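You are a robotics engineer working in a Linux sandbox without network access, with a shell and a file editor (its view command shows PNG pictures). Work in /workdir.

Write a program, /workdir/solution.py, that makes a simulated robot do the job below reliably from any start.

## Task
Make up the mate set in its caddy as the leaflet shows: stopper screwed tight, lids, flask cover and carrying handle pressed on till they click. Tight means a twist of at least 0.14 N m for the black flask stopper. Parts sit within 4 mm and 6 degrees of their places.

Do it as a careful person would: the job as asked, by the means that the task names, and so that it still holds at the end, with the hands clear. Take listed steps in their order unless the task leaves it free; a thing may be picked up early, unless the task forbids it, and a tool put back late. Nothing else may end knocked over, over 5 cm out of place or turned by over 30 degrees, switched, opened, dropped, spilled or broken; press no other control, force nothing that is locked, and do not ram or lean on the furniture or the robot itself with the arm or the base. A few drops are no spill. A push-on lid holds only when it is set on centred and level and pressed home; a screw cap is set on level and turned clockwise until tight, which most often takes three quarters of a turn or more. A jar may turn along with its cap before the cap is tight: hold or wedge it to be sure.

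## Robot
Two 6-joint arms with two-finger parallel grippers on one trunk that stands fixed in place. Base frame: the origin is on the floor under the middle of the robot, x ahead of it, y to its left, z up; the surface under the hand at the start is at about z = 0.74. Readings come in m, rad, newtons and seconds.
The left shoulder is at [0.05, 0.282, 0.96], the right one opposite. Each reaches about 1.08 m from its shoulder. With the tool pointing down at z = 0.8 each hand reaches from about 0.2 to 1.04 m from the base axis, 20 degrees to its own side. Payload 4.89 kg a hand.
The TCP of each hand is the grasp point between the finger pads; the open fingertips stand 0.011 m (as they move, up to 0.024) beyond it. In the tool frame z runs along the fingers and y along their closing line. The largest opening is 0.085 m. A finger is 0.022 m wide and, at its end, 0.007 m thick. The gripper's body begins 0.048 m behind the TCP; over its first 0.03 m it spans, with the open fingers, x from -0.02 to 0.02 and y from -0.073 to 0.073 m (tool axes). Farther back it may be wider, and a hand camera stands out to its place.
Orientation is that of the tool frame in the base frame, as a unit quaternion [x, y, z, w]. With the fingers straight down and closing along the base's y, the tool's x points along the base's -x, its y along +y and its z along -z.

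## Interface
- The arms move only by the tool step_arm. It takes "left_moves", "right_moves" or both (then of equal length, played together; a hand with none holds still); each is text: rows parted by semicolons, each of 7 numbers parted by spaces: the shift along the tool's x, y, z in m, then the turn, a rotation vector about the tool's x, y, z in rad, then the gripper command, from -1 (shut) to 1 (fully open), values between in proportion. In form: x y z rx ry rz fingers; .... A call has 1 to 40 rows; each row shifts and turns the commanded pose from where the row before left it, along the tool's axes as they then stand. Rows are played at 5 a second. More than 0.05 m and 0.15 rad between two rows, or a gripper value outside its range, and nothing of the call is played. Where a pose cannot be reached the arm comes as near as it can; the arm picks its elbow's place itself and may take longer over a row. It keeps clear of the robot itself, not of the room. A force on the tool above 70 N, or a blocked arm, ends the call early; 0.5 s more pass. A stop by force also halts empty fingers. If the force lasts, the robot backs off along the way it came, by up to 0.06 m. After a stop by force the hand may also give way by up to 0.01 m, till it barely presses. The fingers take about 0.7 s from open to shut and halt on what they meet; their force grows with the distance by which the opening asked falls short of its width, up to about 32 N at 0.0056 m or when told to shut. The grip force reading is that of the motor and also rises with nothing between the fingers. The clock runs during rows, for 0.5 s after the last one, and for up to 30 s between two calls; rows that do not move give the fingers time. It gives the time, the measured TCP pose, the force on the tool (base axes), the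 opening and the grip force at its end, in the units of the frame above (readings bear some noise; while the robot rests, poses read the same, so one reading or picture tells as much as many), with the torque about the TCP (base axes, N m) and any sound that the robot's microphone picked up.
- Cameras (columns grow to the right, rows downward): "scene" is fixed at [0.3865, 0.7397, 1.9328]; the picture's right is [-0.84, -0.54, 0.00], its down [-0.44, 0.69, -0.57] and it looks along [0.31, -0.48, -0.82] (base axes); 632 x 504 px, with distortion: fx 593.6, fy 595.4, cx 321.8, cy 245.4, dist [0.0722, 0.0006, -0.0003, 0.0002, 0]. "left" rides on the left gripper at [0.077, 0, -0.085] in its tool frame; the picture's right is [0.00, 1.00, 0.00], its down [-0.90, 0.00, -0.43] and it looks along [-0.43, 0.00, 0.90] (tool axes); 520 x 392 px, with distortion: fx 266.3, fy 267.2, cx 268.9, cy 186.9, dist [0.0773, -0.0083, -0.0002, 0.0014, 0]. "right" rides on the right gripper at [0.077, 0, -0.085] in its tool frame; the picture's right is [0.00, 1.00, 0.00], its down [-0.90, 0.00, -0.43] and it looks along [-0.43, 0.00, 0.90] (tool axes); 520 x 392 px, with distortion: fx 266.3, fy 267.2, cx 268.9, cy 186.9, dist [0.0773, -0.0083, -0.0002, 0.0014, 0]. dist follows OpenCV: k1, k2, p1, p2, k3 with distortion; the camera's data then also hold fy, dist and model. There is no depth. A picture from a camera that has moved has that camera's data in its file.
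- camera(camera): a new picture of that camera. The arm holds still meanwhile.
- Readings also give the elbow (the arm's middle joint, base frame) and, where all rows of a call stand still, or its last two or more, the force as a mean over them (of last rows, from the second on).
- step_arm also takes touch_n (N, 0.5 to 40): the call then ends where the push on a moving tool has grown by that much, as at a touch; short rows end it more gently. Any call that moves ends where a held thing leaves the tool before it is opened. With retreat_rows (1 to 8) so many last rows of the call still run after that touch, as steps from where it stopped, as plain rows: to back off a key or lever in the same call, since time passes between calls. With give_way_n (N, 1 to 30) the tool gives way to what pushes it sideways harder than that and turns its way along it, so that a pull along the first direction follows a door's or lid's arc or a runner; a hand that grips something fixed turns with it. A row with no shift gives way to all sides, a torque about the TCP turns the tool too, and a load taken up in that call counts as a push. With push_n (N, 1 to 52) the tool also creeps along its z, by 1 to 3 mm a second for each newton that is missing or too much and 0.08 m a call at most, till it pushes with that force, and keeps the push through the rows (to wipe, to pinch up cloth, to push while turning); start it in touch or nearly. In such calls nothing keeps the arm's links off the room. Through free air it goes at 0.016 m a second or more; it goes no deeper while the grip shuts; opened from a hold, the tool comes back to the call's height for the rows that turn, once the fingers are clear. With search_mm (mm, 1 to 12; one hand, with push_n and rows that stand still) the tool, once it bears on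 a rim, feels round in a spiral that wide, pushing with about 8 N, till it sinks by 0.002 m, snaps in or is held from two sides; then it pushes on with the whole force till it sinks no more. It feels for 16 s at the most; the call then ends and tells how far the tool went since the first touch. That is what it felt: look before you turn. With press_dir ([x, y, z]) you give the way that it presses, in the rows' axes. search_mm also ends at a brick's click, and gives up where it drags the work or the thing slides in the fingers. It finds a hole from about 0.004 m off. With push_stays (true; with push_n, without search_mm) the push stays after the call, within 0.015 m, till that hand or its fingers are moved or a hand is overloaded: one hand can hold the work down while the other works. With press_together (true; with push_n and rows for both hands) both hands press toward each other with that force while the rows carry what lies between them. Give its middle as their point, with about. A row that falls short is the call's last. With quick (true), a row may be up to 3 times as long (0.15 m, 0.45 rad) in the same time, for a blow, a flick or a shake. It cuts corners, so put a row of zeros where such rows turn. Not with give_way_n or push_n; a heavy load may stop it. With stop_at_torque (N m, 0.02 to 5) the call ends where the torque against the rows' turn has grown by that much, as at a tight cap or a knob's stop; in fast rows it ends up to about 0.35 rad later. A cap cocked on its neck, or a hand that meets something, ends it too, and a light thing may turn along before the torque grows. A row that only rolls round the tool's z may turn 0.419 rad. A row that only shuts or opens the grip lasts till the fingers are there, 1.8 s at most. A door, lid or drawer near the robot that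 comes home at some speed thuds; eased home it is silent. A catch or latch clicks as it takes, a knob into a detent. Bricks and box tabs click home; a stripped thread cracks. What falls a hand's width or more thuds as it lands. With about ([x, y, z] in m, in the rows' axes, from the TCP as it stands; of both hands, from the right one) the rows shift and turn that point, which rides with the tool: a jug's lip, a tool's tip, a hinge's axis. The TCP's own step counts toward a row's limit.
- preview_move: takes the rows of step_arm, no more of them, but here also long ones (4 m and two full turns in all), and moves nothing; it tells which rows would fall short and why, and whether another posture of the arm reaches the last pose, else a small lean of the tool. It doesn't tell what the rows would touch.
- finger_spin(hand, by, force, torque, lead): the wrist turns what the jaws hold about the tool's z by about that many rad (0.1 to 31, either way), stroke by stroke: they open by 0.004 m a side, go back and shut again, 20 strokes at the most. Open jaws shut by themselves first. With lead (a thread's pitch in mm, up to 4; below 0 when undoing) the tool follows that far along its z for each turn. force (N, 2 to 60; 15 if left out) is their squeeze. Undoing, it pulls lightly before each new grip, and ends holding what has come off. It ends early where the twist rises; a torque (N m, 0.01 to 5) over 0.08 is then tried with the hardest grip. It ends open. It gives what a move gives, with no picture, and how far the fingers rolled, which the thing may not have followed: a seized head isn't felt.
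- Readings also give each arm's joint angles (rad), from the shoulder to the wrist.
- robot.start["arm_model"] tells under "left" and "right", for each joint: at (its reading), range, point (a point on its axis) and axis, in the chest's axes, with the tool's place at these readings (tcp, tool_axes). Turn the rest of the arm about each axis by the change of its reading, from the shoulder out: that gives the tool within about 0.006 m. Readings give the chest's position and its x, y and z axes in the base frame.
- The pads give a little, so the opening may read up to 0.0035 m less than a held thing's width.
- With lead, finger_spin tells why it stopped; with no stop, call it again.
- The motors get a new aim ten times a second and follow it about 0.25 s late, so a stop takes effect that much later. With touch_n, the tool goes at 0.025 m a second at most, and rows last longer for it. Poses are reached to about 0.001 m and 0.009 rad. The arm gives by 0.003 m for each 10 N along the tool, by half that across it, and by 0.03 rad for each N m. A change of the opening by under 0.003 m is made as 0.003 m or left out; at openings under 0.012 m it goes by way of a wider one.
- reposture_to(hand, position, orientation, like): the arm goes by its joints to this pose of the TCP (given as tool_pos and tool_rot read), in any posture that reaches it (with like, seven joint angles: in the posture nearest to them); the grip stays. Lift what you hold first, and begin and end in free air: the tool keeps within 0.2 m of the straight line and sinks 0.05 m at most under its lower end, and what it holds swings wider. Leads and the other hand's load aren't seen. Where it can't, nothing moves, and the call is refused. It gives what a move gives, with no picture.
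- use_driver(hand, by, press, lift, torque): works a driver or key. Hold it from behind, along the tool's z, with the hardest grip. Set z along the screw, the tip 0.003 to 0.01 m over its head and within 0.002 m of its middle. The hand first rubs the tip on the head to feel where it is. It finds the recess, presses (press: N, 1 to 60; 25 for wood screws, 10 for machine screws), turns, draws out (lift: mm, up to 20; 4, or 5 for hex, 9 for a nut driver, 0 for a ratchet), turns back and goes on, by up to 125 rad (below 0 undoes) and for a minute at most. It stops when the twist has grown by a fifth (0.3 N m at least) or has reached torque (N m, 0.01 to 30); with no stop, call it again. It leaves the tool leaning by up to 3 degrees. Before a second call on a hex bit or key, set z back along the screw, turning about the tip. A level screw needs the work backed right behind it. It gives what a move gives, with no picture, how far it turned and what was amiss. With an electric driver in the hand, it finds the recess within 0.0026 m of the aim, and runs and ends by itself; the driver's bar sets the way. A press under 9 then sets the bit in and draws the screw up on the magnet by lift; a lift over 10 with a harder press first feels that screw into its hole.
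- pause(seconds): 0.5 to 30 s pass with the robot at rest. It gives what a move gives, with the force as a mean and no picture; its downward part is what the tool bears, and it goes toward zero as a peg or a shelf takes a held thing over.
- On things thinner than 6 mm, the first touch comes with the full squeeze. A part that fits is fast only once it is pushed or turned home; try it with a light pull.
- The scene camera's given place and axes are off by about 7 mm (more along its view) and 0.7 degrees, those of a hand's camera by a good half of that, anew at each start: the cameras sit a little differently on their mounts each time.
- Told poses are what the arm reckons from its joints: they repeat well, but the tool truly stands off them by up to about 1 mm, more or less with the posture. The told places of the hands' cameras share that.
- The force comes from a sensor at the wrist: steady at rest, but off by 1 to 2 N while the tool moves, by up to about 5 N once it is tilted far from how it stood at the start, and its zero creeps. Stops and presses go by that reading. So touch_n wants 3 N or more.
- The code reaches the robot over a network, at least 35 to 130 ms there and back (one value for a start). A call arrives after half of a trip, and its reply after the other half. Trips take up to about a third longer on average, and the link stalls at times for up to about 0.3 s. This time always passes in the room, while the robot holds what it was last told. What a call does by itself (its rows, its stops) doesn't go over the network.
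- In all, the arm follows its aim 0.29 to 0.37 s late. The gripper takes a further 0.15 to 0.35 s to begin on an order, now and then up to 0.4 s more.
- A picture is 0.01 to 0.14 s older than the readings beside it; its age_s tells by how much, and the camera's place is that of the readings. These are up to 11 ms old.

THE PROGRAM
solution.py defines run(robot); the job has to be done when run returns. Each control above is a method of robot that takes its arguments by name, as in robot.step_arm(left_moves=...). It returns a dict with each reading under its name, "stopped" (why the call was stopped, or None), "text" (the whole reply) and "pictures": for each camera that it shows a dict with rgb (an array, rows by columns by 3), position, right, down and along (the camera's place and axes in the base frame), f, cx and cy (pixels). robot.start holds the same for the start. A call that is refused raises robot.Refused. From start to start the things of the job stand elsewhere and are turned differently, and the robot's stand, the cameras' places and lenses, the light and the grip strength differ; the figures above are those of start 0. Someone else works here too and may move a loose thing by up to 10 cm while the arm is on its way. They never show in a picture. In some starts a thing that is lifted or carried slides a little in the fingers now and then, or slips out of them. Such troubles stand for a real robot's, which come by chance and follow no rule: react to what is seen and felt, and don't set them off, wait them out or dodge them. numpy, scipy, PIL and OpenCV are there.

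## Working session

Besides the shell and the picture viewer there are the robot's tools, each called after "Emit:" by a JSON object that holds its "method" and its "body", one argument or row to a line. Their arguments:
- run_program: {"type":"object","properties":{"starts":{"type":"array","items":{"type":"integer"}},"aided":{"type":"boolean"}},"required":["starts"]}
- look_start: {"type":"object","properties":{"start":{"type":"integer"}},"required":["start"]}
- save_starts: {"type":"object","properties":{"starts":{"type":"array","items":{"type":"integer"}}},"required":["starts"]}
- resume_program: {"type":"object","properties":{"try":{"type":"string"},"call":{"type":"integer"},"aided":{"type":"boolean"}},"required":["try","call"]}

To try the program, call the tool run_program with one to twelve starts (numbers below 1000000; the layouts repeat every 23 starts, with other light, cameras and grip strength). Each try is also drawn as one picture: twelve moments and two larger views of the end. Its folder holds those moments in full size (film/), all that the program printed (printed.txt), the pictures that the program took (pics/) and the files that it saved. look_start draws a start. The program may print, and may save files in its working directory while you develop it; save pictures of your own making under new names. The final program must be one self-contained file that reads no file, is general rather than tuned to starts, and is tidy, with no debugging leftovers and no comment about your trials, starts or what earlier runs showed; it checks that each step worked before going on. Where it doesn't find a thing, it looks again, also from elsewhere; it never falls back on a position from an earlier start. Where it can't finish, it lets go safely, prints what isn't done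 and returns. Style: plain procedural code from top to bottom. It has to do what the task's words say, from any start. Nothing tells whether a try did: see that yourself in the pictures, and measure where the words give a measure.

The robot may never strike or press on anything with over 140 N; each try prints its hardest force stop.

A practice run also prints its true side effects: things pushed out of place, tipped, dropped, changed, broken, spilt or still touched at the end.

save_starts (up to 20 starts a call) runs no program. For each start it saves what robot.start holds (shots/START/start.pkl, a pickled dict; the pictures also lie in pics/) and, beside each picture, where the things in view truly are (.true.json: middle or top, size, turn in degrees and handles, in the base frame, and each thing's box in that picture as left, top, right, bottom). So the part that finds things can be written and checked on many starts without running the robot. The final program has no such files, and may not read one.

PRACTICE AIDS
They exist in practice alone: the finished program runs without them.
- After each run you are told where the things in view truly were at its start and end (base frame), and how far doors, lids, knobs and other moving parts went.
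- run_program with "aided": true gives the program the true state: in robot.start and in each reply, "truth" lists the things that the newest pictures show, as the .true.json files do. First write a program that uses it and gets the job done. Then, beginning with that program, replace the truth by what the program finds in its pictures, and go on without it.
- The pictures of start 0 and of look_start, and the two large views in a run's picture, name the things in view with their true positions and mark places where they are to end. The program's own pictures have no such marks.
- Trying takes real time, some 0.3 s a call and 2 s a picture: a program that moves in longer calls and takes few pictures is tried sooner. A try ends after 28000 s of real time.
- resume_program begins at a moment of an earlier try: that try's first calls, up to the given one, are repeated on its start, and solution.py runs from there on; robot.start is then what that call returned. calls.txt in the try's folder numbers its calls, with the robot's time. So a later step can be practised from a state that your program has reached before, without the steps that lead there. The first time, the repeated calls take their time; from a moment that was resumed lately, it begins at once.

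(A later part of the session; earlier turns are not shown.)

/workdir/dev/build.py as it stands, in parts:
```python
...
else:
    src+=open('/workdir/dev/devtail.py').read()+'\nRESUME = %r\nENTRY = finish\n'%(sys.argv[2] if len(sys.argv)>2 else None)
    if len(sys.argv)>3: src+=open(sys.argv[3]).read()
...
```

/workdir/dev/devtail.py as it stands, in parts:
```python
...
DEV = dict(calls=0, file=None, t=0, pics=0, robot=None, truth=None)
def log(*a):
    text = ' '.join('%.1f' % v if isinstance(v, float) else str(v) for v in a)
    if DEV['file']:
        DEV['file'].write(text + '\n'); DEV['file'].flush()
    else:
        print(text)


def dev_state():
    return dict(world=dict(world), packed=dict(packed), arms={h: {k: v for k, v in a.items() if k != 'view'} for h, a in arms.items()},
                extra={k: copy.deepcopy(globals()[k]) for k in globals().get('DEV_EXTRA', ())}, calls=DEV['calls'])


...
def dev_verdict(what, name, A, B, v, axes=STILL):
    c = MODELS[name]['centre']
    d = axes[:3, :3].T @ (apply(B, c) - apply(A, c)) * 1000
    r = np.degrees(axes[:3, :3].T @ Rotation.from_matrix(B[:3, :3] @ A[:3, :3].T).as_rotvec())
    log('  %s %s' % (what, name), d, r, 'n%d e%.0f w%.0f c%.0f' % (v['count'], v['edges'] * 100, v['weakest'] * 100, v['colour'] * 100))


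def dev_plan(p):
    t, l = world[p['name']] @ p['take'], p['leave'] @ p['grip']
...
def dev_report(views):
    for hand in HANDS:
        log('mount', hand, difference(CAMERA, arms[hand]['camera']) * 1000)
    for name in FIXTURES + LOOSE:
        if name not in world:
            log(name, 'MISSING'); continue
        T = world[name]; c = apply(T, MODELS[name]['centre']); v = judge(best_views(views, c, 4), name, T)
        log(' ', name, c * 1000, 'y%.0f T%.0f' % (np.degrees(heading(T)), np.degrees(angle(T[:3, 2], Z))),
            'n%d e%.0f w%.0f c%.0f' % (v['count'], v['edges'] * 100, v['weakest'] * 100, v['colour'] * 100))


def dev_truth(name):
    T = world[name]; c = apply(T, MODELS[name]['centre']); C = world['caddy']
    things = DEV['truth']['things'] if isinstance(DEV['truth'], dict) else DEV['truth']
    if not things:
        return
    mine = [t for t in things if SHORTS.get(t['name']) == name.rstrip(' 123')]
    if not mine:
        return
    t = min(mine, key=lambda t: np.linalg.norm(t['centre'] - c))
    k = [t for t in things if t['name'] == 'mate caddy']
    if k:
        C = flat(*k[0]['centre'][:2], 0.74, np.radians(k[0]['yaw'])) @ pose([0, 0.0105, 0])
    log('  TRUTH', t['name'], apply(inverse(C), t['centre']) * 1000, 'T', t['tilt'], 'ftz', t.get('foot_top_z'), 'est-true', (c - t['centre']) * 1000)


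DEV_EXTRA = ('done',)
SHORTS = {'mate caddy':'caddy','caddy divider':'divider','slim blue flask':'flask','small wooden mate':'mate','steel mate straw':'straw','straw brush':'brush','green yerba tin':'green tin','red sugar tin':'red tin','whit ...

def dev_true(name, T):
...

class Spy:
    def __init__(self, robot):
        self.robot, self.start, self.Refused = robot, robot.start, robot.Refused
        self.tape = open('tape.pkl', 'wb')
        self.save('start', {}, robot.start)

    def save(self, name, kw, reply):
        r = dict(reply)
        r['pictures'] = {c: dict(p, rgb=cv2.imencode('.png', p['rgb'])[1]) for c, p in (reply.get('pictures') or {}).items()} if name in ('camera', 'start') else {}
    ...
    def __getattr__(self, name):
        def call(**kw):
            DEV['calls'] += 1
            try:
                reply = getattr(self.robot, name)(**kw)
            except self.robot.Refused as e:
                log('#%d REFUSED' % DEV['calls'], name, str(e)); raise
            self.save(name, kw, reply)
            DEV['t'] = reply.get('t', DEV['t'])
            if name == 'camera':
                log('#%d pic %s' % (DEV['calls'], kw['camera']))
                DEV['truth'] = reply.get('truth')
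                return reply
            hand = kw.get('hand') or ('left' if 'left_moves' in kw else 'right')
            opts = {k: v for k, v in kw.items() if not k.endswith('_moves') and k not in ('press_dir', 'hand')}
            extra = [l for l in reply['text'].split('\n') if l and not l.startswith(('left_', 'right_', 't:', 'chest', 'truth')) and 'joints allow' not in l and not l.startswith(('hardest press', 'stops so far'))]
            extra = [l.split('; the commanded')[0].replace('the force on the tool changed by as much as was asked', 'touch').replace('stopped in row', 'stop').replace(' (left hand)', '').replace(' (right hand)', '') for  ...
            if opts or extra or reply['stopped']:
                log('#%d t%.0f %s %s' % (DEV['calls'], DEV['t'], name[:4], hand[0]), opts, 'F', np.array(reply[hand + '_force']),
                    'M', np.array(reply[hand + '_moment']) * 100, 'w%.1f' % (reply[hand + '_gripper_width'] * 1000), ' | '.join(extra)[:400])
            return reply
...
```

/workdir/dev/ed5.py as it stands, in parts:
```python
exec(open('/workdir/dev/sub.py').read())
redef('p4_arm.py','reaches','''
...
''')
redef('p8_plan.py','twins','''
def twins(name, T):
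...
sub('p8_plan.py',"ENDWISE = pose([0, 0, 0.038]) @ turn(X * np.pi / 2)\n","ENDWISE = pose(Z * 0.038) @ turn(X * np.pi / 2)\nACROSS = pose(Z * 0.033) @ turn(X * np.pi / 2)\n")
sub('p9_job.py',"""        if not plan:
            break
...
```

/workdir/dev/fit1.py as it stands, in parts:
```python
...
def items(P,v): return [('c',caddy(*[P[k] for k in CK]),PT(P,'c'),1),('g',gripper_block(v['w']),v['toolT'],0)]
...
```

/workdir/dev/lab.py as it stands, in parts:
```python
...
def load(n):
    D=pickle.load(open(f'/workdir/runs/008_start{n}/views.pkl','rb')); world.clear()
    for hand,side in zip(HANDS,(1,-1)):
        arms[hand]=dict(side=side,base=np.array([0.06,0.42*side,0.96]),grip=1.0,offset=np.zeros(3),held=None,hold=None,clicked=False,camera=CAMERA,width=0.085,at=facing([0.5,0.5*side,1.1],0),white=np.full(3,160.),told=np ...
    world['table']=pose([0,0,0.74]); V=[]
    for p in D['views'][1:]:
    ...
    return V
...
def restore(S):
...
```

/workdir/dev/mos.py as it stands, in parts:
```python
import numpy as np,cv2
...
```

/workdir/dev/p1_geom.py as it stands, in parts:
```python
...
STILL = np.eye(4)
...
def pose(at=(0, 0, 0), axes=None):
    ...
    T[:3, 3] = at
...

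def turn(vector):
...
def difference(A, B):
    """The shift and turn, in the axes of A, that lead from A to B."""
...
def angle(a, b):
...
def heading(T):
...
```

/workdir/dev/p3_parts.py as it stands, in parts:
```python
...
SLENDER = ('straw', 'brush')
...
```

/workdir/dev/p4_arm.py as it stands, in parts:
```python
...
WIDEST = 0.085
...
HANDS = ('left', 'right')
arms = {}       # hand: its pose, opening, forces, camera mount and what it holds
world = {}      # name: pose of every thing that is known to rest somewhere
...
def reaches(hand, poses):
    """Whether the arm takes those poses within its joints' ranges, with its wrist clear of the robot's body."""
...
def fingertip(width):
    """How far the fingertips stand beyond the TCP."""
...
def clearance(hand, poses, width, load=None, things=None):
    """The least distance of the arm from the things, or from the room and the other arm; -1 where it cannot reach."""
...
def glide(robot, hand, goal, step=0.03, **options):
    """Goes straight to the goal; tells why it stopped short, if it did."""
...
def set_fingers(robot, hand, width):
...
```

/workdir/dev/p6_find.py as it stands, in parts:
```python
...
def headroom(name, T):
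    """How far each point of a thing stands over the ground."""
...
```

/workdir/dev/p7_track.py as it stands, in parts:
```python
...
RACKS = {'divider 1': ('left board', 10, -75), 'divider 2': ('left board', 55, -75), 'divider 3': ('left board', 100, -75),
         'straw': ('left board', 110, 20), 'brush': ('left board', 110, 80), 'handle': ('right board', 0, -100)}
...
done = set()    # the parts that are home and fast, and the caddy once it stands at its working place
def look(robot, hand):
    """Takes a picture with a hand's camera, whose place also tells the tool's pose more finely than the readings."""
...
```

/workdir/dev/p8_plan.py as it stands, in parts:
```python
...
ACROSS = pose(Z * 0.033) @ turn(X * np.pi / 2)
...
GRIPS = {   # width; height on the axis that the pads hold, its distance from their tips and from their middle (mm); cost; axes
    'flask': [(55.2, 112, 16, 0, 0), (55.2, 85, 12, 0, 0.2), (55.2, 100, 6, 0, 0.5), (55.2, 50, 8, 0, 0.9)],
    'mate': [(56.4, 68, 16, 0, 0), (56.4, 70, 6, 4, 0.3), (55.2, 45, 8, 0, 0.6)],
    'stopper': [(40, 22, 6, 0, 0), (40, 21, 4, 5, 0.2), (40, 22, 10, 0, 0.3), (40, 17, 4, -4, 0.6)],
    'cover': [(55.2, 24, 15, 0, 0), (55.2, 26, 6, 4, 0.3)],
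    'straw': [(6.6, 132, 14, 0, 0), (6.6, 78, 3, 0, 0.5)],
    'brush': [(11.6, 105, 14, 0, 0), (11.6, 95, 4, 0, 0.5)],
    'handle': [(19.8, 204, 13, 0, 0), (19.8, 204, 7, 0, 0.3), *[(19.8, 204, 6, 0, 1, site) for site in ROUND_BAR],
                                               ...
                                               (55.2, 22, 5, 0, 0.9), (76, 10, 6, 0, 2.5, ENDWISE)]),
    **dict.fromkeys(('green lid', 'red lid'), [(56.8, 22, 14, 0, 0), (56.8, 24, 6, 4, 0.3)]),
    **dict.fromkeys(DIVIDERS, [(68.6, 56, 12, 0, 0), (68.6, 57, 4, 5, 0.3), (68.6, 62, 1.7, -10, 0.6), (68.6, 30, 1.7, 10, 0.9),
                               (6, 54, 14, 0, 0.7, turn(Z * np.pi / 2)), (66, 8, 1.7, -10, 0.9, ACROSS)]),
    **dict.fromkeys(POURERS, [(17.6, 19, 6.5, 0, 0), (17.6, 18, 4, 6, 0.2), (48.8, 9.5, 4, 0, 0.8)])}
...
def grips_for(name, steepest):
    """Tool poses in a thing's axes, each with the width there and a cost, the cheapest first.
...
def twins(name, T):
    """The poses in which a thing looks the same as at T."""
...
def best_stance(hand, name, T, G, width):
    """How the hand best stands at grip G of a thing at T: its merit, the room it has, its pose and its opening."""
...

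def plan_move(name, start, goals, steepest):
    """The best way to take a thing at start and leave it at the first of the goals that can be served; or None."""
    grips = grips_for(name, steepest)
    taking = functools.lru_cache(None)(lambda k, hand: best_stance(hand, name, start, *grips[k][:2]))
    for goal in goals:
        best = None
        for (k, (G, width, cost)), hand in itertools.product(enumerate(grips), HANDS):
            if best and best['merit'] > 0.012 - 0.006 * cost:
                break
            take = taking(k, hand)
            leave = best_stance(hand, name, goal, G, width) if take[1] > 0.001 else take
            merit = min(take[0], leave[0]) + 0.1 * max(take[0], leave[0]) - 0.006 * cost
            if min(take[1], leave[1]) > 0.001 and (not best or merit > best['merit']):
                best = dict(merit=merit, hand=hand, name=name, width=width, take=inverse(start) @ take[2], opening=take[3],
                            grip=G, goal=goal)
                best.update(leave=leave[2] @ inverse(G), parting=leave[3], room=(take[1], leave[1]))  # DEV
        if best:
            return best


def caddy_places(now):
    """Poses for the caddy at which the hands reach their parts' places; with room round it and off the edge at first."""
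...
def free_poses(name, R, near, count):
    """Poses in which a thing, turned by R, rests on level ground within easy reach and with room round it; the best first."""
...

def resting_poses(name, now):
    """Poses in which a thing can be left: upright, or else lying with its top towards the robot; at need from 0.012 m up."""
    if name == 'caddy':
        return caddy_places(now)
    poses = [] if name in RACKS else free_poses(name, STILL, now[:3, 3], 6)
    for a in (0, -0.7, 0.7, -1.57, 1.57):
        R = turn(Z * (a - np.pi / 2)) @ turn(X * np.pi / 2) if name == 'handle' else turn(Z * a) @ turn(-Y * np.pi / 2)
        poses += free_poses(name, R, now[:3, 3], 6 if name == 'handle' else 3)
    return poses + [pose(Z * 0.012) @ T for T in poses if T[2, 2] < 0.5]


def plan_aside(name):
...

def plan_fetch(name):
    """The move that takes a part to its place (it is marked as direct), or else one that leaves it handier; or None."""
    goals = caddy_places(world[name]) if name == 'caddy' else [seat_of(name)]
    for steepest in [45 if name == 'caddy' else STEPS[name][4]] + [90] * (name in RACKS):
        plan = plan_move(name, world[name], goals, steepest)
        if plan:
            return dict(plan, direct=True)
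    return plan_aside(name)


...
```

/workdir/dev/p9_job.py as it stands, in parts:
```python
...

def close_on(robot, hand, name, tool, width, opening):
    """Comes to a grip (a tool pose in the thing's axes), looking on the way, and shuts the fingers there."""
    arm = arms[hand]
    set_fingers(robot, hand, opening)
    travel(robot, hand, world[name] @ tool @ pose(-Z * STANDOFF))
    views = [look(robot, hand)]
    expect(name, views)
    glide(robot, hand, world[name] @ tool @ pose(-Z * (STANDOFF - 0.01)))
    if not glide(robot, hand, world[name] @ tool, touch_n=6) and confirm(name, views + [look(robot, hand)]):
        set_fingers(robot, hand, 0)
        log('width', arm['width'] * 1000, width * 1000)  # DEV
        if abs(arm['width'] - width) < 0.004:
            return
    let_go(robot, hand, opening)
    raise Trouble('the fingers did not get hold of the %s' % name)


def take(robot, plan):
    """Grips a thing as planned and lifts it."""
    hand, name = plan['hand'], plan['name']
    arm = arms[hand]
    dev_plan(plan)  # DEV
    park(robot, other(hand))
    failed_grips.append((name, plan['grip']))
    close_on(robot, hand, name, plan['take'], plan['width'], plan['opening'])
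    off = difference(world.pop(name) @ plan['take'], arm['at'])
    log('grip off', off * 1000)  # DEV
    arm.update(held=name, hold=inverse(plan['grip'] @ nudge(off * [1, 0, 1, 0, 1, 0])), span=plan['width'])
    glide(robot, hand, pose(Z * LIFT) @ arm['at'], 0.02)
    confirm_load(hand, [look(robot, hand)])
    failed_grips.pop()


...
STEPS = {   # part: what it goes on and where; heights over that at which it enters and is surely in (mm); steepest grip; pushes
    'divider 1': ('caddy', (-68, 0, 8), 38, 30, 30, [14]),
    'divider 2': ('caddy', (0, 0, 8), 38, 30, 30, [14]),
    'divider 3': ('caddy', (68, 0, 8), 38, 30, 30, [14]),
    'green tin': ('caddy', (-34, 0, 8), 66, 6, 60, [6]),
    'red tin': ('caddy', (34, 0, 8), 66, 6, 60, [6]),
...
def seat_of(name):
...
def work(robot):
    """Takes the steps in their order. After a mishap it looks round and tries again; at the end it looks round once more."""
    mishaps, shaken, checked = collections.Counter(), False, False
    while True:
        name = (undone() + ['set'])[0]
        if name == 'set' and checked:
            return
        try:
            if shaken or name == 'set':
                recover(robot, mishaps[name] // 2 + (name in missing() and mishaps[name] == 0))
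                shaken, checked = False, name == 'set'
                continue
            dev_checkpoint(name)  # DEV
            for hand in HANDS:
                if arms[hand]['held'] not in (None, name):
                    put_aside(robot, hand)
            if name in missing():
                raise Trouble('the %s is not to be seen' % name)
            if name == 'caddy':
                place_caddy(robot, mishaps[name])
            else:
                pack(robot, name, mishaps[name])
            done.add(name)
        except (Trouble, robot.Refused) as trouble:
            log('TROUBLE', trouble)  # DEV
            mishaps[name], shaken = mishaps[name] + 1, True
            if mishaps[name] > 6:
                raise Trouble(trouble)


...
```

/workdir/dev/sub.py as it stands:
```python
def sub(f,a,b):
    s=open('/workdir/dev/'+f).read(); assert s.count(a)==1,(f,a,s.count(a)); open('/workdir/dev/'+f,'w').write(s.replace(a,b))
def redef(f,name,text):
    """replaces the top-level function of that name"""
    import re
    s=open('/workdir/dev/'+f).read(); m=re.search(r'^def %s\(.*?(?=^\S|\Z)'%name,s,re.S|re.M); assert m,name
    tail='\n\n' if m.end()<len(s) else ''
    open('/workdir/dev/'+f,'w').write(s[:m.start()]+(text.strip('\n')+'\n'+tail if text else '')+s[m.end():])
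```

```bash
cd /workdir/dev; cat > ed6.py <<'E'
exec(open('/workdir/dev/sub.py').read())
sub('p8_plan.py',"poses = [] if name in RACKS else free_poses(name, STILL, now[:3, 3], 6)","poses = [] if name in ('handle', *SLENDER) else free_poses(name, STILL, now[:3, 3], 6)")
E
python ed6.py; export OMP_NUM_THREADS=1 OPENBLAS_NUM_THREADS=1; (timeout 570 python x53.py 1 8 divider_1 divider_2 divider_3 stopper cover > /tmp/o1 2>&1 &  timeout 570 python x53.py 1 10 straw brush pourer_1 red_lid green_tin mate flask > /tmp/o2 2>&1; wait); cat /tmp/o1 /tmp/o2 | grep -v "^ok.* [0-9]s$"
```

```text
FAIL divider_1_1_0 [828.   45.8 743. ] T90 h174 near caddy 4 divider/l85 divider/l90 divider/l90 divider/l90 divider/l90 divider/l90 20s
ok   divider_1_1_1 [826.4 183.4 743. ] T90 h-57 near caddy 20 divider/l75 divider/r60 divider/r0 11s
ok   divider_1_1_2 [823.  243.7 755.8] T90 h-83 near divider 2 10 mate/r5 divider/r90 divider/l85 divider/l5 21s
ok   divider_1_1_4 [858.    6.4 743. ] T90 h-151 near caddy 26 divider/r90 divider/l130 divider/r0 11s
== divider 1 7 / 8
FAIL divider_2_1_4 [845.   46.9 743. ] T90 h-51 near caddy 17 divider/l85 divider/l80 divider/l80 divider/l80 divider/l80 divider/l80 23s
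== divider 2 7 / 8
== divider 3 8 / 8
ok   stopper_1_5 [971.1 287.7 754.5] T180 h-87 near straw 27 brush/l40 straw/l45 stopper/l150 stopper/l60 stopper/r0 38s
ok   stopper_1_6 [664.8 296.8 754.5] T180 h-153 near caddy 7 stopper/l115 stopper/l65 stopper/l0 11s
== stopper 8 / 8
== cover 8 / 8
FAIL straw_1_0 [862.6 105.5 746.4] T90 h-88 near caddy 60 straw/l90 straw/l90 straw/l90 straw/l90 straw/l90 straw/l90 14s
FAIL straw_1_3 [938.2 134.7 746.4] T90 h-169 near caddy 63 straw/l85 straw/l90 straw/l90 straw/l90 straw/l90 straw/l90 17s
FAIL straw_1_5 [879.5 107.5 746.4] T90 h-70 near caddy 70 straw/l85 straw/l90 straw/l90 straw/l90 straw/l90 straw/l90 19s
FAIL straw_1_6 [909.9 331.5 757.6] T90 h-58 near brush 59 straw/l90 straw/l90 straw/l90 straw/l90 straw/l90 straw/l90 15s
FAIL straw_1_9 [815.7 -19.  746.4] T90 h-122 near caddy -0  10s
== straw 5 / 10
FAIL brush_1_0 [863.3 194.4 746.7] T90 h156 near caddy 48 brush/l90 brush/l90 brush/l90 brush/l90 brush/l90 brush/l90 17s
FAIL brush_1_3 [865.5 255.  757.7] T90 h-9 near caddy 185 brush/l85 brush/l85 brush/l90 brush/l90 brush/l90 brush/l90 17s
FAIL brush_1_5 [1025.9  472.6  746.7] T90 h84 near caddy 327  3s
FAIL brush_1_6 [1032.   329.5  746.7] T90 h-69 near caddy 301  3s
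FAIL brush_1_7 [813.3 318.1 757.1] T90 h161 near caddy 114 brush/l90 brush/l90 brush/l90 brush/l90 brush/l90 brush/l90 18s
FAIL brush_1_9 [857.8 231.6 757.5] T90 h12 near caddy 114 brush/l90 brush/l90 brush/l90 brush/l90 brush/l90 brush/l90 19s
== brush 4 / 10
== pourer 1 10 / 10
FAIL red_lid_1_5 [ 728.5 -176.9  769.1] T180 h59 near green lid 14  12s
FAIL red_lid_1_6 [ 850.6 -340.5  769.3] T180 h28 near green lid 129  7s
== red lid 8 / 10
ok   green_tin_1_1 [ 905.2 -164.   778.7] T90 h-51 near red tin 16 green t/r100 green t/l70 green t/l0 15s
ok   green_tin_1_5 [876.4 -91.8 767.6] T90 h-69 near pourer 1 22 green t/r65 green t/r10 11s
ok   green_tin_1_9 [943.8 -40.2 767.6] T90 h-93 near pourer 1 60 green t/r80 green t/r0 10s
== green tin 10 / 10
== mate 10 / 10
== flask 10 / 10
```

```bash
cd /workdir/dev; cat > ed7.py <<'E'
exec(open('/workdir/dev/sub.py').read())
sub('p8_plan.py',"""    'straw': [(6.6, 132, 14, 0, 0), (6.6, 78, 3, 0, 0.5)],
    'brush': [(11.6, 105, 14, 0, 0), (11.6, 95, 4, 0, 0.5)],""","""    'straw': [(6.6, 132, 14, 0, 0), (6.6, 128, 3, -7, 0.5), (6.6, 78, 3, 0, 0.6), (6.6, 70, 1, 8, 0.9)],
    'brush': [(11.6, 105, 14, 0, 0), (11.6, 112, 3, -7, 0.5), (11.6, 95, 4, 0, 0.6), (11.6, 80, 1, 8, 0.9)],""")
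sub('p8_plan.py',"""(68.6, 62, 1.7, -10, 0.6), (68.6, 30, 1.7, 10, 0.9),
                               (6, 54, 14, 0, 0.7, turn(Z * np.pi / 2)), (66, 8, 1.7, -10, 0.9, ACROSS)]),""","""(68.6, 62, 1, -10, 0.6), (68.6, 30, 1, 10, 0.9),
                               (6, 54, 14, 0, 0.7, turn(Z * np.pi / 2)), (66, 8, 1, -10, 0.9, ACROSS)]),""")
sub('p8_plan.py','''def plan_move(name, start, goals, steepest):
    """The best way to take a thing at start and leave it at the first of the goals that can be served; or None."""''',
'''def plan_move(name, start, goals, steepest, useful=lambda goal: True):
    """The best way to take a thing at start and leave it at the first useful goal that can be served; or None."""''')
sub('p8_plan.py',"""        if best:
            return best
""","""        if best and useful(goal):
            return best
""")
redef('p8_plan.py','resting_poses','''
def resting_poses(name, now):
    """Poses in which a thing can be left: upright, or else lying, best with its top towards the robot; at need from 0.012 m up."""
    if name == 'caddy':
        return caddy_places(now)
    poses = [] if name in ('handle', *SLENDER) else free_poses(name, STILL, now[:3, 3], 6)
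    for a in (0, -0.7, 0.7, -1.57, 1.57, -2.4, 2.4, np.pi):
        R = turn(Z * (a - np.pi / 2)) @ turn(X * np.pi / 2) if name == 'handle' else turn(Z * a) @ turn(-Y * np.pi / 2)
        poses += free_poses(name, R, now[:3, 3], 6 if name == 'handle' else 4)
    return poses + [pose(Z * 0.012) @ T for T in poses if T[2, 2] < 0.5]
''')
redef('p8_plan.py','plan_fetch','''
def plan_direct(name, start):
    """The move that takes a part from start straight to its place; or None."""
    goals = caddy_places(start) if name == 'caddy' else [seat_of(name)]
    for steepest in [45 if name == 'caddy' else STEPS[name][4]] + [90] * (name in RACKS):
        plan = plan_move(name, start, goals, steepest)
        if plan:
            return dict(plan, direct=True)


def plan_fetch(name):
    """The move that takes a part to its place, or else one that leaves it handier: best so that the next move gets on."""
    start = world[name]
    plan = plan_direct(name, start)
    if plan:
        return plan
    goals = resting_poses(name, start)
    upright = [T for T in goals if T[2, 2] > 0.5]

    def handy(T):
        return T[2, 2] > 0.5 or headroom(name, T).min() < 0.005 and (plan_move(name, T, upright, 90) or plan_direct(name, T))

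    return plan_move(name, start, goals, 150, handy) or plan_move(name, start, goals, 150)
''')
sub('p9_job.py','''def close_on(robot, hand, name, tool, width, opening):''','''def feel_ground(robot, hand, width):
    """Feels for the ground with the open fingers, and stands so that they will just clear it when shut to that width."""
    arm = arms[hand]
    start, advance = arm['at'], fingertip(width) - fingertip(arm['width'])
    touched = glide(robot, hand, start @ pose(Z * (advance + 0.006)), 0.002, touch_n=4)
    log('ground', bool(touched), (difference(start, arm['at'])[2] - advance) * 1000)  # DEV
    glide(robot, hand, arm['at'] @ pose(-Z * (advance + 0.0006)) if touched else start)


def close_on(robot, hand, name, tool, width, opening):''')
sub('p9_job.py','''views + [look(robot, hand)]):
        set_fingers(robot, hand, 0)
''','''views + [look(robot, hand)]):
        if name in RACKS and headroom(name, world[name]).max() < 0.025:
            feel_ground(robot, hand, width)
        set_fingers(robot, hand, 0)
''')
E
python ed7.py; export OMP_NUM_THREADS=1 OPENBLAS_NUM_THREADS=1; (timeout 570 python x53.py 1 8 divider_1 divider_2 red_lid green_lid cover > /tmp/o1 2>&1 &  timeout 570 python x53.py 1 14 straw brush > /tmp/o2 2>&1; wait); cat /tmp/o1 /tmp/o2 | grep -v "^ok.* [0-9]s$"
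```

```text
ok   divider_1_1_1 [826.4 183.4 743. ] T90 h-57 near caddy 20 divider/l75 divider/r60 divider/r0 11s
ok   divider_1_1_4 [858.    6.4 743. ] T90 h-151 near caddy 26 divider/r90 divider/r50 11s
== divider 1 8 / 8
== divider 2 8 / 8
FAIL red_lid_1_1 [ 727.2 -346.   768.9] T180 h110 near green lid 46  13s
FAIL red_lid_1_4 [ 715.1 -129.   768.6] T180 h-133 near green lid 6  15s
FAIL red_lid_1_6 [ 684.8 -211.   758. ] T180 h-51 near caddy 0  16s
FAIL red_lid_1_7 [ 802.  -181.7  758. ] T180 h70 near caddy 21  15s
== red lid 4 / 8
FAIL green_lid_1_3 [775.2  84.1 758. ] T180 h31 near caddy 14  14s
== green lid 7 / 8
== cover 8 / 8
FAIL straw_1_9 [815.7 -19.  746.4] T90 h-122 near caddy -0  30s
== straw 13 / 14
FAIL brush_1_6 [907.5 306.2 757. ] T90 h-93 near caddy 173  14s
== brush 13 / 14
```

```bash
cd /workdir/dev; cat > x54.py <<'E'
exec(open('/workdir/dev/lab.py').read())
for tag in sys.argv[1:]:
  S=pickle.load(open('/tmp/f_%s.pkl'%tag,'rb')); restore(S); done.update(S['extra']['done'])
  name=' '.join(tag.split('_')[:-2]); T=world[name]; print(tag,'caddy',world['caddy'][:3,3]*1000,np.degrees(heading(world['caddy'])),T[:3,3]*1000)
  goals=resting_poses(name,T); print(len(goals))
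  for G,w,c in grips_for(name,150):
    for h in HANDS:
        a=best_stance(h,name,T,G,w)
        if a[1]>-0.003:
            b=max(best_stance(h,name,U,G,w)[1] for U in goals) if a[1]>0.001 else -0.009
            print('pitch %.0f cost %.1f'%(np.degrees(angle(G[:3,2],-Z)),c),G[:3,3]*1000,h,'take %5.1f leave %5.1f'%(a[1]*1000,max(b*1000,-9)))
E
export OMP_NUM_THREADS=1 OPENBLAS_NUM_THREADS=1; python x54.py red_lid_1_1 green_lid_1_3 > /tmp/o1 & python x54.py brush_1_6 | head -30; wait; cat /tmp/o1 | head -50
```

```text
brush_1_6 caddy [743.2 -38.4 739.9] 72.93984085885998 [910.2 368.4 757. ]
64
pitch 45 cost 1.3 [ 20.2   0.  122.3] left take   0.7 leave  -9.0
pitch 50 cost 1.4 [ 21.    0.  120.5] left take   1.0 leave  -9.0
pitch 45 cost 1.4 [-20.2   0.  122.3] left take   0.7 leave  -9.0
pitch 55 cost 1.5 [ 21.6   0.  118.6] left take   0.4 leave  -9.0
pitch 50 cost 1.5 [-21.    0.  120.5] left take   1.0 leave  -9.0
pitch 60 cost 1.5 [ 22.1   0.  116.7] left take   0.0 leave  -9.0
pitch 55 cost 1.6 [-21.6   0.  118.6] left take   0.4 leave  -9.0
pitch 65 cost 1.6 [ 22.4   0.  114.7] left take  -0.0 leave  -9.0
pitch 60 cost 1.6 [-22.1   0.  116.7] left take   0.0 leave  -9.0
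pitch 70 cost 1.7 [ 22.6   0.  112.8] left take  -0.3 leave  -9.0
pitch 65 cost 1.7 [-22.4   0.  114.7] left take  -0.3 leave  -9.0
pitch 75 cost 1.8 [ 22.6   0.  110.8] left take  -0.5 leave  -9.0
pitch 70 cost 1.8 [-22.6   0.  112.8] left take  -0.5 leave  -9.0
pitch 80 cost 1.9 [ 22.4   0.  108.8] left take  -0.4 leave  -9.0
pitch 75 cost 1.9 [-22.6   0.  110.8] left take  -0.4 leave  -9.0
pitch 85 cost 2.0 [ 22.    0.  106.9] left take  -0.7 leave  -9.0
pitch 80 cost 2.0 [-22.4   0.  108.8] left take  -0.8 leave  -9.0
pitch 90 cost 2.1 [ 21.5   0.  105. ] left take  -1.3 leave  -9.0
pitch 85 cost 2.1 [-22.    0.  106.9] left take  -0.7 leave  -9.0
pitch 90 cost 2.2 [-21.5   0.  105. ] left take  -1.3 leave  -9.0
pitch 90 cost 2.5 [23.5  0.  88. ] left take  -1.9 leave  -9.0
pitch 95 cost 2.6 [24.1  0.  85.9] left take  -1.5 leave  -9.0
pitch 90 cost 2.6 [-23.5   0.   88. ] left take  -1.9 leave  -9.0
pitch 100 cost 2.6 [24.5  0.  83.8] left take  -1.5 leave  -9.0
pitch 95 cost 2.7 [-24.1   0.   85.9] left take  -1.5 leave  -9.0
pitch 105 cost 2.7 [24.8  0.  81.6] left take  -1.4 leave  -9.0
pitch 100 cost 2.7 [-24.5   0.   83.8] left take  -1.5 leave  -9.0
pitch 105 cost 2.8 [-24.8   0.   81.6] left take  -1.4 leave  -9.0
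red_lid_1_1 caddy [741.5 -40.1 740.3] -106.74316496214215 [ 727.2 -346.   786.9]
70
green_lid_1_3 caddy [682.  121.2 740.3] 89.97616892578239 [775.2  84.1 776. ]
70
```

```bash
cd /workdir/dev; cat > x55.py <<'E'
exec(open('/workdir/dev/lab.py').read())
for name in ('red lid','cover','stopper','pourer 1','mate','red tin','flask'):
  for g in GRIPS[name]:
    G0=GRIPS[name]; GRIPS[name]=[g]; P=sorted({round(np.degrees(angle(G[:3,2],-Z))) for G,w,c in grips_for(name,150)}); GRIPS[name]=G0
    print(name,g[:5],[(a,b) for a,b in zip([P[0]]+[q for p,q in zip(P,P[1:]) if q-p>5],[p for p,q in zip(P,P[1:]) if q-p>5]+[P[-1]])] if P else '')
S=pickle.load(open('/tmp/f_red_lid_1_1.pkl','rb')); restore(S); name='red lid'; T=world[name]
for G,w,c in grips_for(name,150):
    if angle(G[:3,2],-Z)>2.5:
        t=twins(name,T)@G; t=t[reaches('right',t)]
        for ww in (w,w+0.007):
          cl=clearance('right',t,ww,None,{k:U for k,U in world.items() if k!=name}); k=cl.argmax()
          print(G[:3,3]*1000,len(t),'best %.1f '%(cl[k]*1000)+' '.join('%s %.0f'%(n,clearance('right',t[k:k+1],ww,None,{n:U})[0]*1000) for n,U in world.items() if clearance('right',t[k:k+1],ww,None,{n:U})[0]<0.01))
E
export OMP_NUM_THREADS=1 OPENBLAS_NUM_THREADS=1; python x55.py
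```

```text
red lid (56.8, 22, 14, 0, 0) [(0, 150)]
red lid (56.8, 24, 6, 4, 0.3) [(0, 150)]
cover (55.2, 24, 15, 0, 0) [(0, 150)]
cover (55.2, 26, 6, 4, 0.3) [(0, 150)]
stopper (40, 22, 6, 0, 0) [(0, 150)]
stopper (40, 21, 4, 5, 0.2) [(0, 150)]
stopper (40, 22, 10, 0, 0.3) [(0, 150)]
stopper (40, 17, 4, -4, 0.6) [(0, 150)]
pourer 1 (17.6, 19, 6.5, 0, 0) [(0, 30)]
pourer 1 (17.6, 18, 4, 6, 0.2) [(0, 95)]
pourer 1 (48.8, 9.5, 4, 0, 0.8) [(0, 150)]
mate (56.4, 68, 16, 0, 0) [(0, 135)]
mate (56.4, 70, 6, 4, 0.3) [(0, 145)]
mate (55.2, 45, 8, 0, 0.6) [(0, 145)]
red tin (55.2, 56, 13, 0, 0) [(0, 135)]
red tin (55.2, 56, 6, 4, 0.3) [(0, 145)]
red tin (55.2, 40, 8, 0, 0.6) [(0, 150)]
red tin (55.2, 22, 5, 0, 0.9) [(35, 150)]
red tin (76, 10, 6, 0, 2.5) [(90, 90)]
flask (55.2, 112, 16, 0, 0) [(0, 135)]
flask (55.2, 85, 12, 0, 0.2) [(40, 140)]
flask (55.2, 100, 6, 0, 0.5) [(0, 140)]
flask (55.2, 50, 8, 0, 0.9) [(40, 140)]
[ 3.3  0.  17.2] 86 best -3.8 table 7 right board -4 green lid 9 red lid 0
[ 3.3  0.  17.2] 86 best -2.4 table 8 right board -2 green lid 9 red lid 4
[ 2.9  0.  17. ] 87 best -3.6 table 7 right board -4 red lid 0
[ 2.9  0.  17. ] 87 best -2.2 table 9 right board -2 red lid 4
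[-3.3  0.  17.2] 90 best -3.8 table 7 right board -4 green lid 9 red lid 0
[-3.3  0.  17.2] 90 best -2.4 table 8 right board -2 green lid 9 red lid 4
[-2.9  0.  17. ] 90 best -3.6 table 7 right board -4 red lid 0
[-2.9  0.  17. ] 90 best -2.2 table 9 right board -2 red lid 4
[11.2  0.  15. ] 86 best -1.5 table 9 right board -2 handle 2 red lid 0
[11.2  0.  15. ] 86 best -0.2 right board -0 handle 2 red lid 4
[10.4  0.  14. ] 86 best -0.7 right board -1 handle 5 red lid 0
[10.4  0.  14. ] 86 best 0.7 right board 1 handle 5 red lid 4
[-11.2   0.   15. ] 90 best -1.5 table 9 right board -2 handle 2 red lid 0
[-11.2   0.   15. ] 90 best -0.2 right board -0 handle 2 red lid 4
[-10.4   0.   14. ] 90 best -0.7 right board -1 handle 5 red lid 0
[-10.4   0.   14. ] 90 best 0.7 right board 1 handle 5 red lid 4
```

```bash
cd /workdir/dev; cat build.py; cat > ed8.py <<'E'
exec(open('/workdir/dev/sub.py').read())
sub('p8_plan.py',"(55.2, 26, 6, 4, 0.3)],","(55.2, 26, 6, 4, 0.3), (55.2, 14, 5, 4, 0.8)],")
sub('p8_plan.py',"(56.8, 24, 6, 4, 0.3)]),","(56.8, 24, 6, 4, 0.3), (56.8, 12, 5, 4, 0.8)]),")
sub('devtail.py',"""            log(name, 'MISSING'); continue
""","""            things = DEV['truth']['things'] if isinstance(DEV['truth'], dict) else DEV['truth']
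            log(name, 'MISSING', [(t['centre'], t['tilt']) for t in things or () if SHORTS.get(t['name']) == name.rstrip(' 123')]); continue
""")
sub('devtail.py',"""v['weakest'] * 100, v['colour'] * 100))


def dev_truth(name)""","""v['weakest'] * 100, v['colour'] * 100), dev_true(name, T))


def dev_truth(name)""")
sub('devtail.py',"SHORTS = {","SHORTS = {'carrying handle':'handle',")
sub('devtail.py',"""            DEV['calls'] += 1
            try:
                reply = getattr(self.robot, name)(**kw)
""","""            DEV['calls'] += 1
            dropped = name == 'step_arm' and dev_drop(kw)
            try:
                reply = getattr(self.robot, name)(**kw)
                if dropped:
                    reply = dict(reply, stopped='the held thing left the tool')
""")
sub('devtail.py',"""class Spy:""","""def dev_arm_drop(name):
    \"\"\"Practice: decides whether the part that was just gripped will be let fall, and when.\"\"\"
    rng = DEV.setdefault('rng', np.random.default_rng(int(world['left board'][1, 3] * 1e7) % 100000))
    DEV['drop'] = None
    if name not in DEV.setdefault('tried', set()) and rng.uniform() < DROPS.get(name.rstrip(' 123'), DROPS.get('*', 0)):
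        DEV['drop'] = DEV['t'] + rng.uniform(1.2, 4.7)
    DEV['tried'].add(name)


def dev_drop(kw):
    hand = 'left' if 'left_moves' in kw else 'right'
    if not DEV.get('drop') or not arms[hand]['held'] or len(kw) > 1:
        return False
    rows = kw[hand + '_moves'].split('; ')
    k = max(int((DEV['drop'] - DEV['t'] - 1.0 * (len(rows) > 5)) / 0.2), 0)
    if k >= len(rows):
        return False
    wide = min(2 * (arms[hand]['span'] + 0.012) / WIDEST - 1, 1)
    rows = (rows + ['0 0 0 0 0 0 -1'] * 4)[:min(k + 4, 40)]
    kw[hand + '_moves'] = '; '.join(r if i < k else r.rsplit(' ', 1)[0] + ' %.3f' % wide for i, r in enumerate(rows))
    log('DROP', arms[hand]['held'], 'row', k)
    DEV['drop'] = None
    return True


def dev_give_up(name, count, trouble):
    \"\"\"Practice: skips a part that cannot be recovered, with all that goes on it.\"\"\"
    if DROPS and count > 3 and name not in ('caddy', 'set'):
        log('GIVEUP', name, trouble)
        pickle.dump(dev_state(), open('giveup_%d.pkl' % DEV['calls'], 'wb'))
        done.update([name] + [part for part in STEPS if STEPS[part][0] == name])


class Spy:""")
sub('p9_job.py',"""span=plan['width'])
""","""span=plan['width'])
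    dev_arm_drop(name)  # DEV
""")
sub('p9_job.py',"""            if mishaps[name] > 6:""","""            dev_give_up(name, mishaps[name], trouble)  # DEV
            if mishaps[name] > 6:""")
E
python ed8.py
```

```text
# build.py dev [resume_state [entry_file]] | final
import sys,glob,re
src=''.join(open(f).read() for f in sorted(glob.glob('/workdir/dev/p[0-9]*_*.py')))
if sys.argv[1]=='final':
    src=''.join(l for l in src.splitlines(True) if not l.rstrip().endswith('# DEV'))
else:
    src+=open('/workdir/dev/devtail.py').read()+'\nRESUME = %r\nENTRY = finish\n'%(sys.argv[2] if len(sys.argv)>2 else None)
    if len(sys.argv)>3: src+=open(sys.argv[3]).read()
compile(src,'solution.py','exec')
open('/workdir/solution.py','w').write(src); print(len(src.splitlines()),'lines')
```

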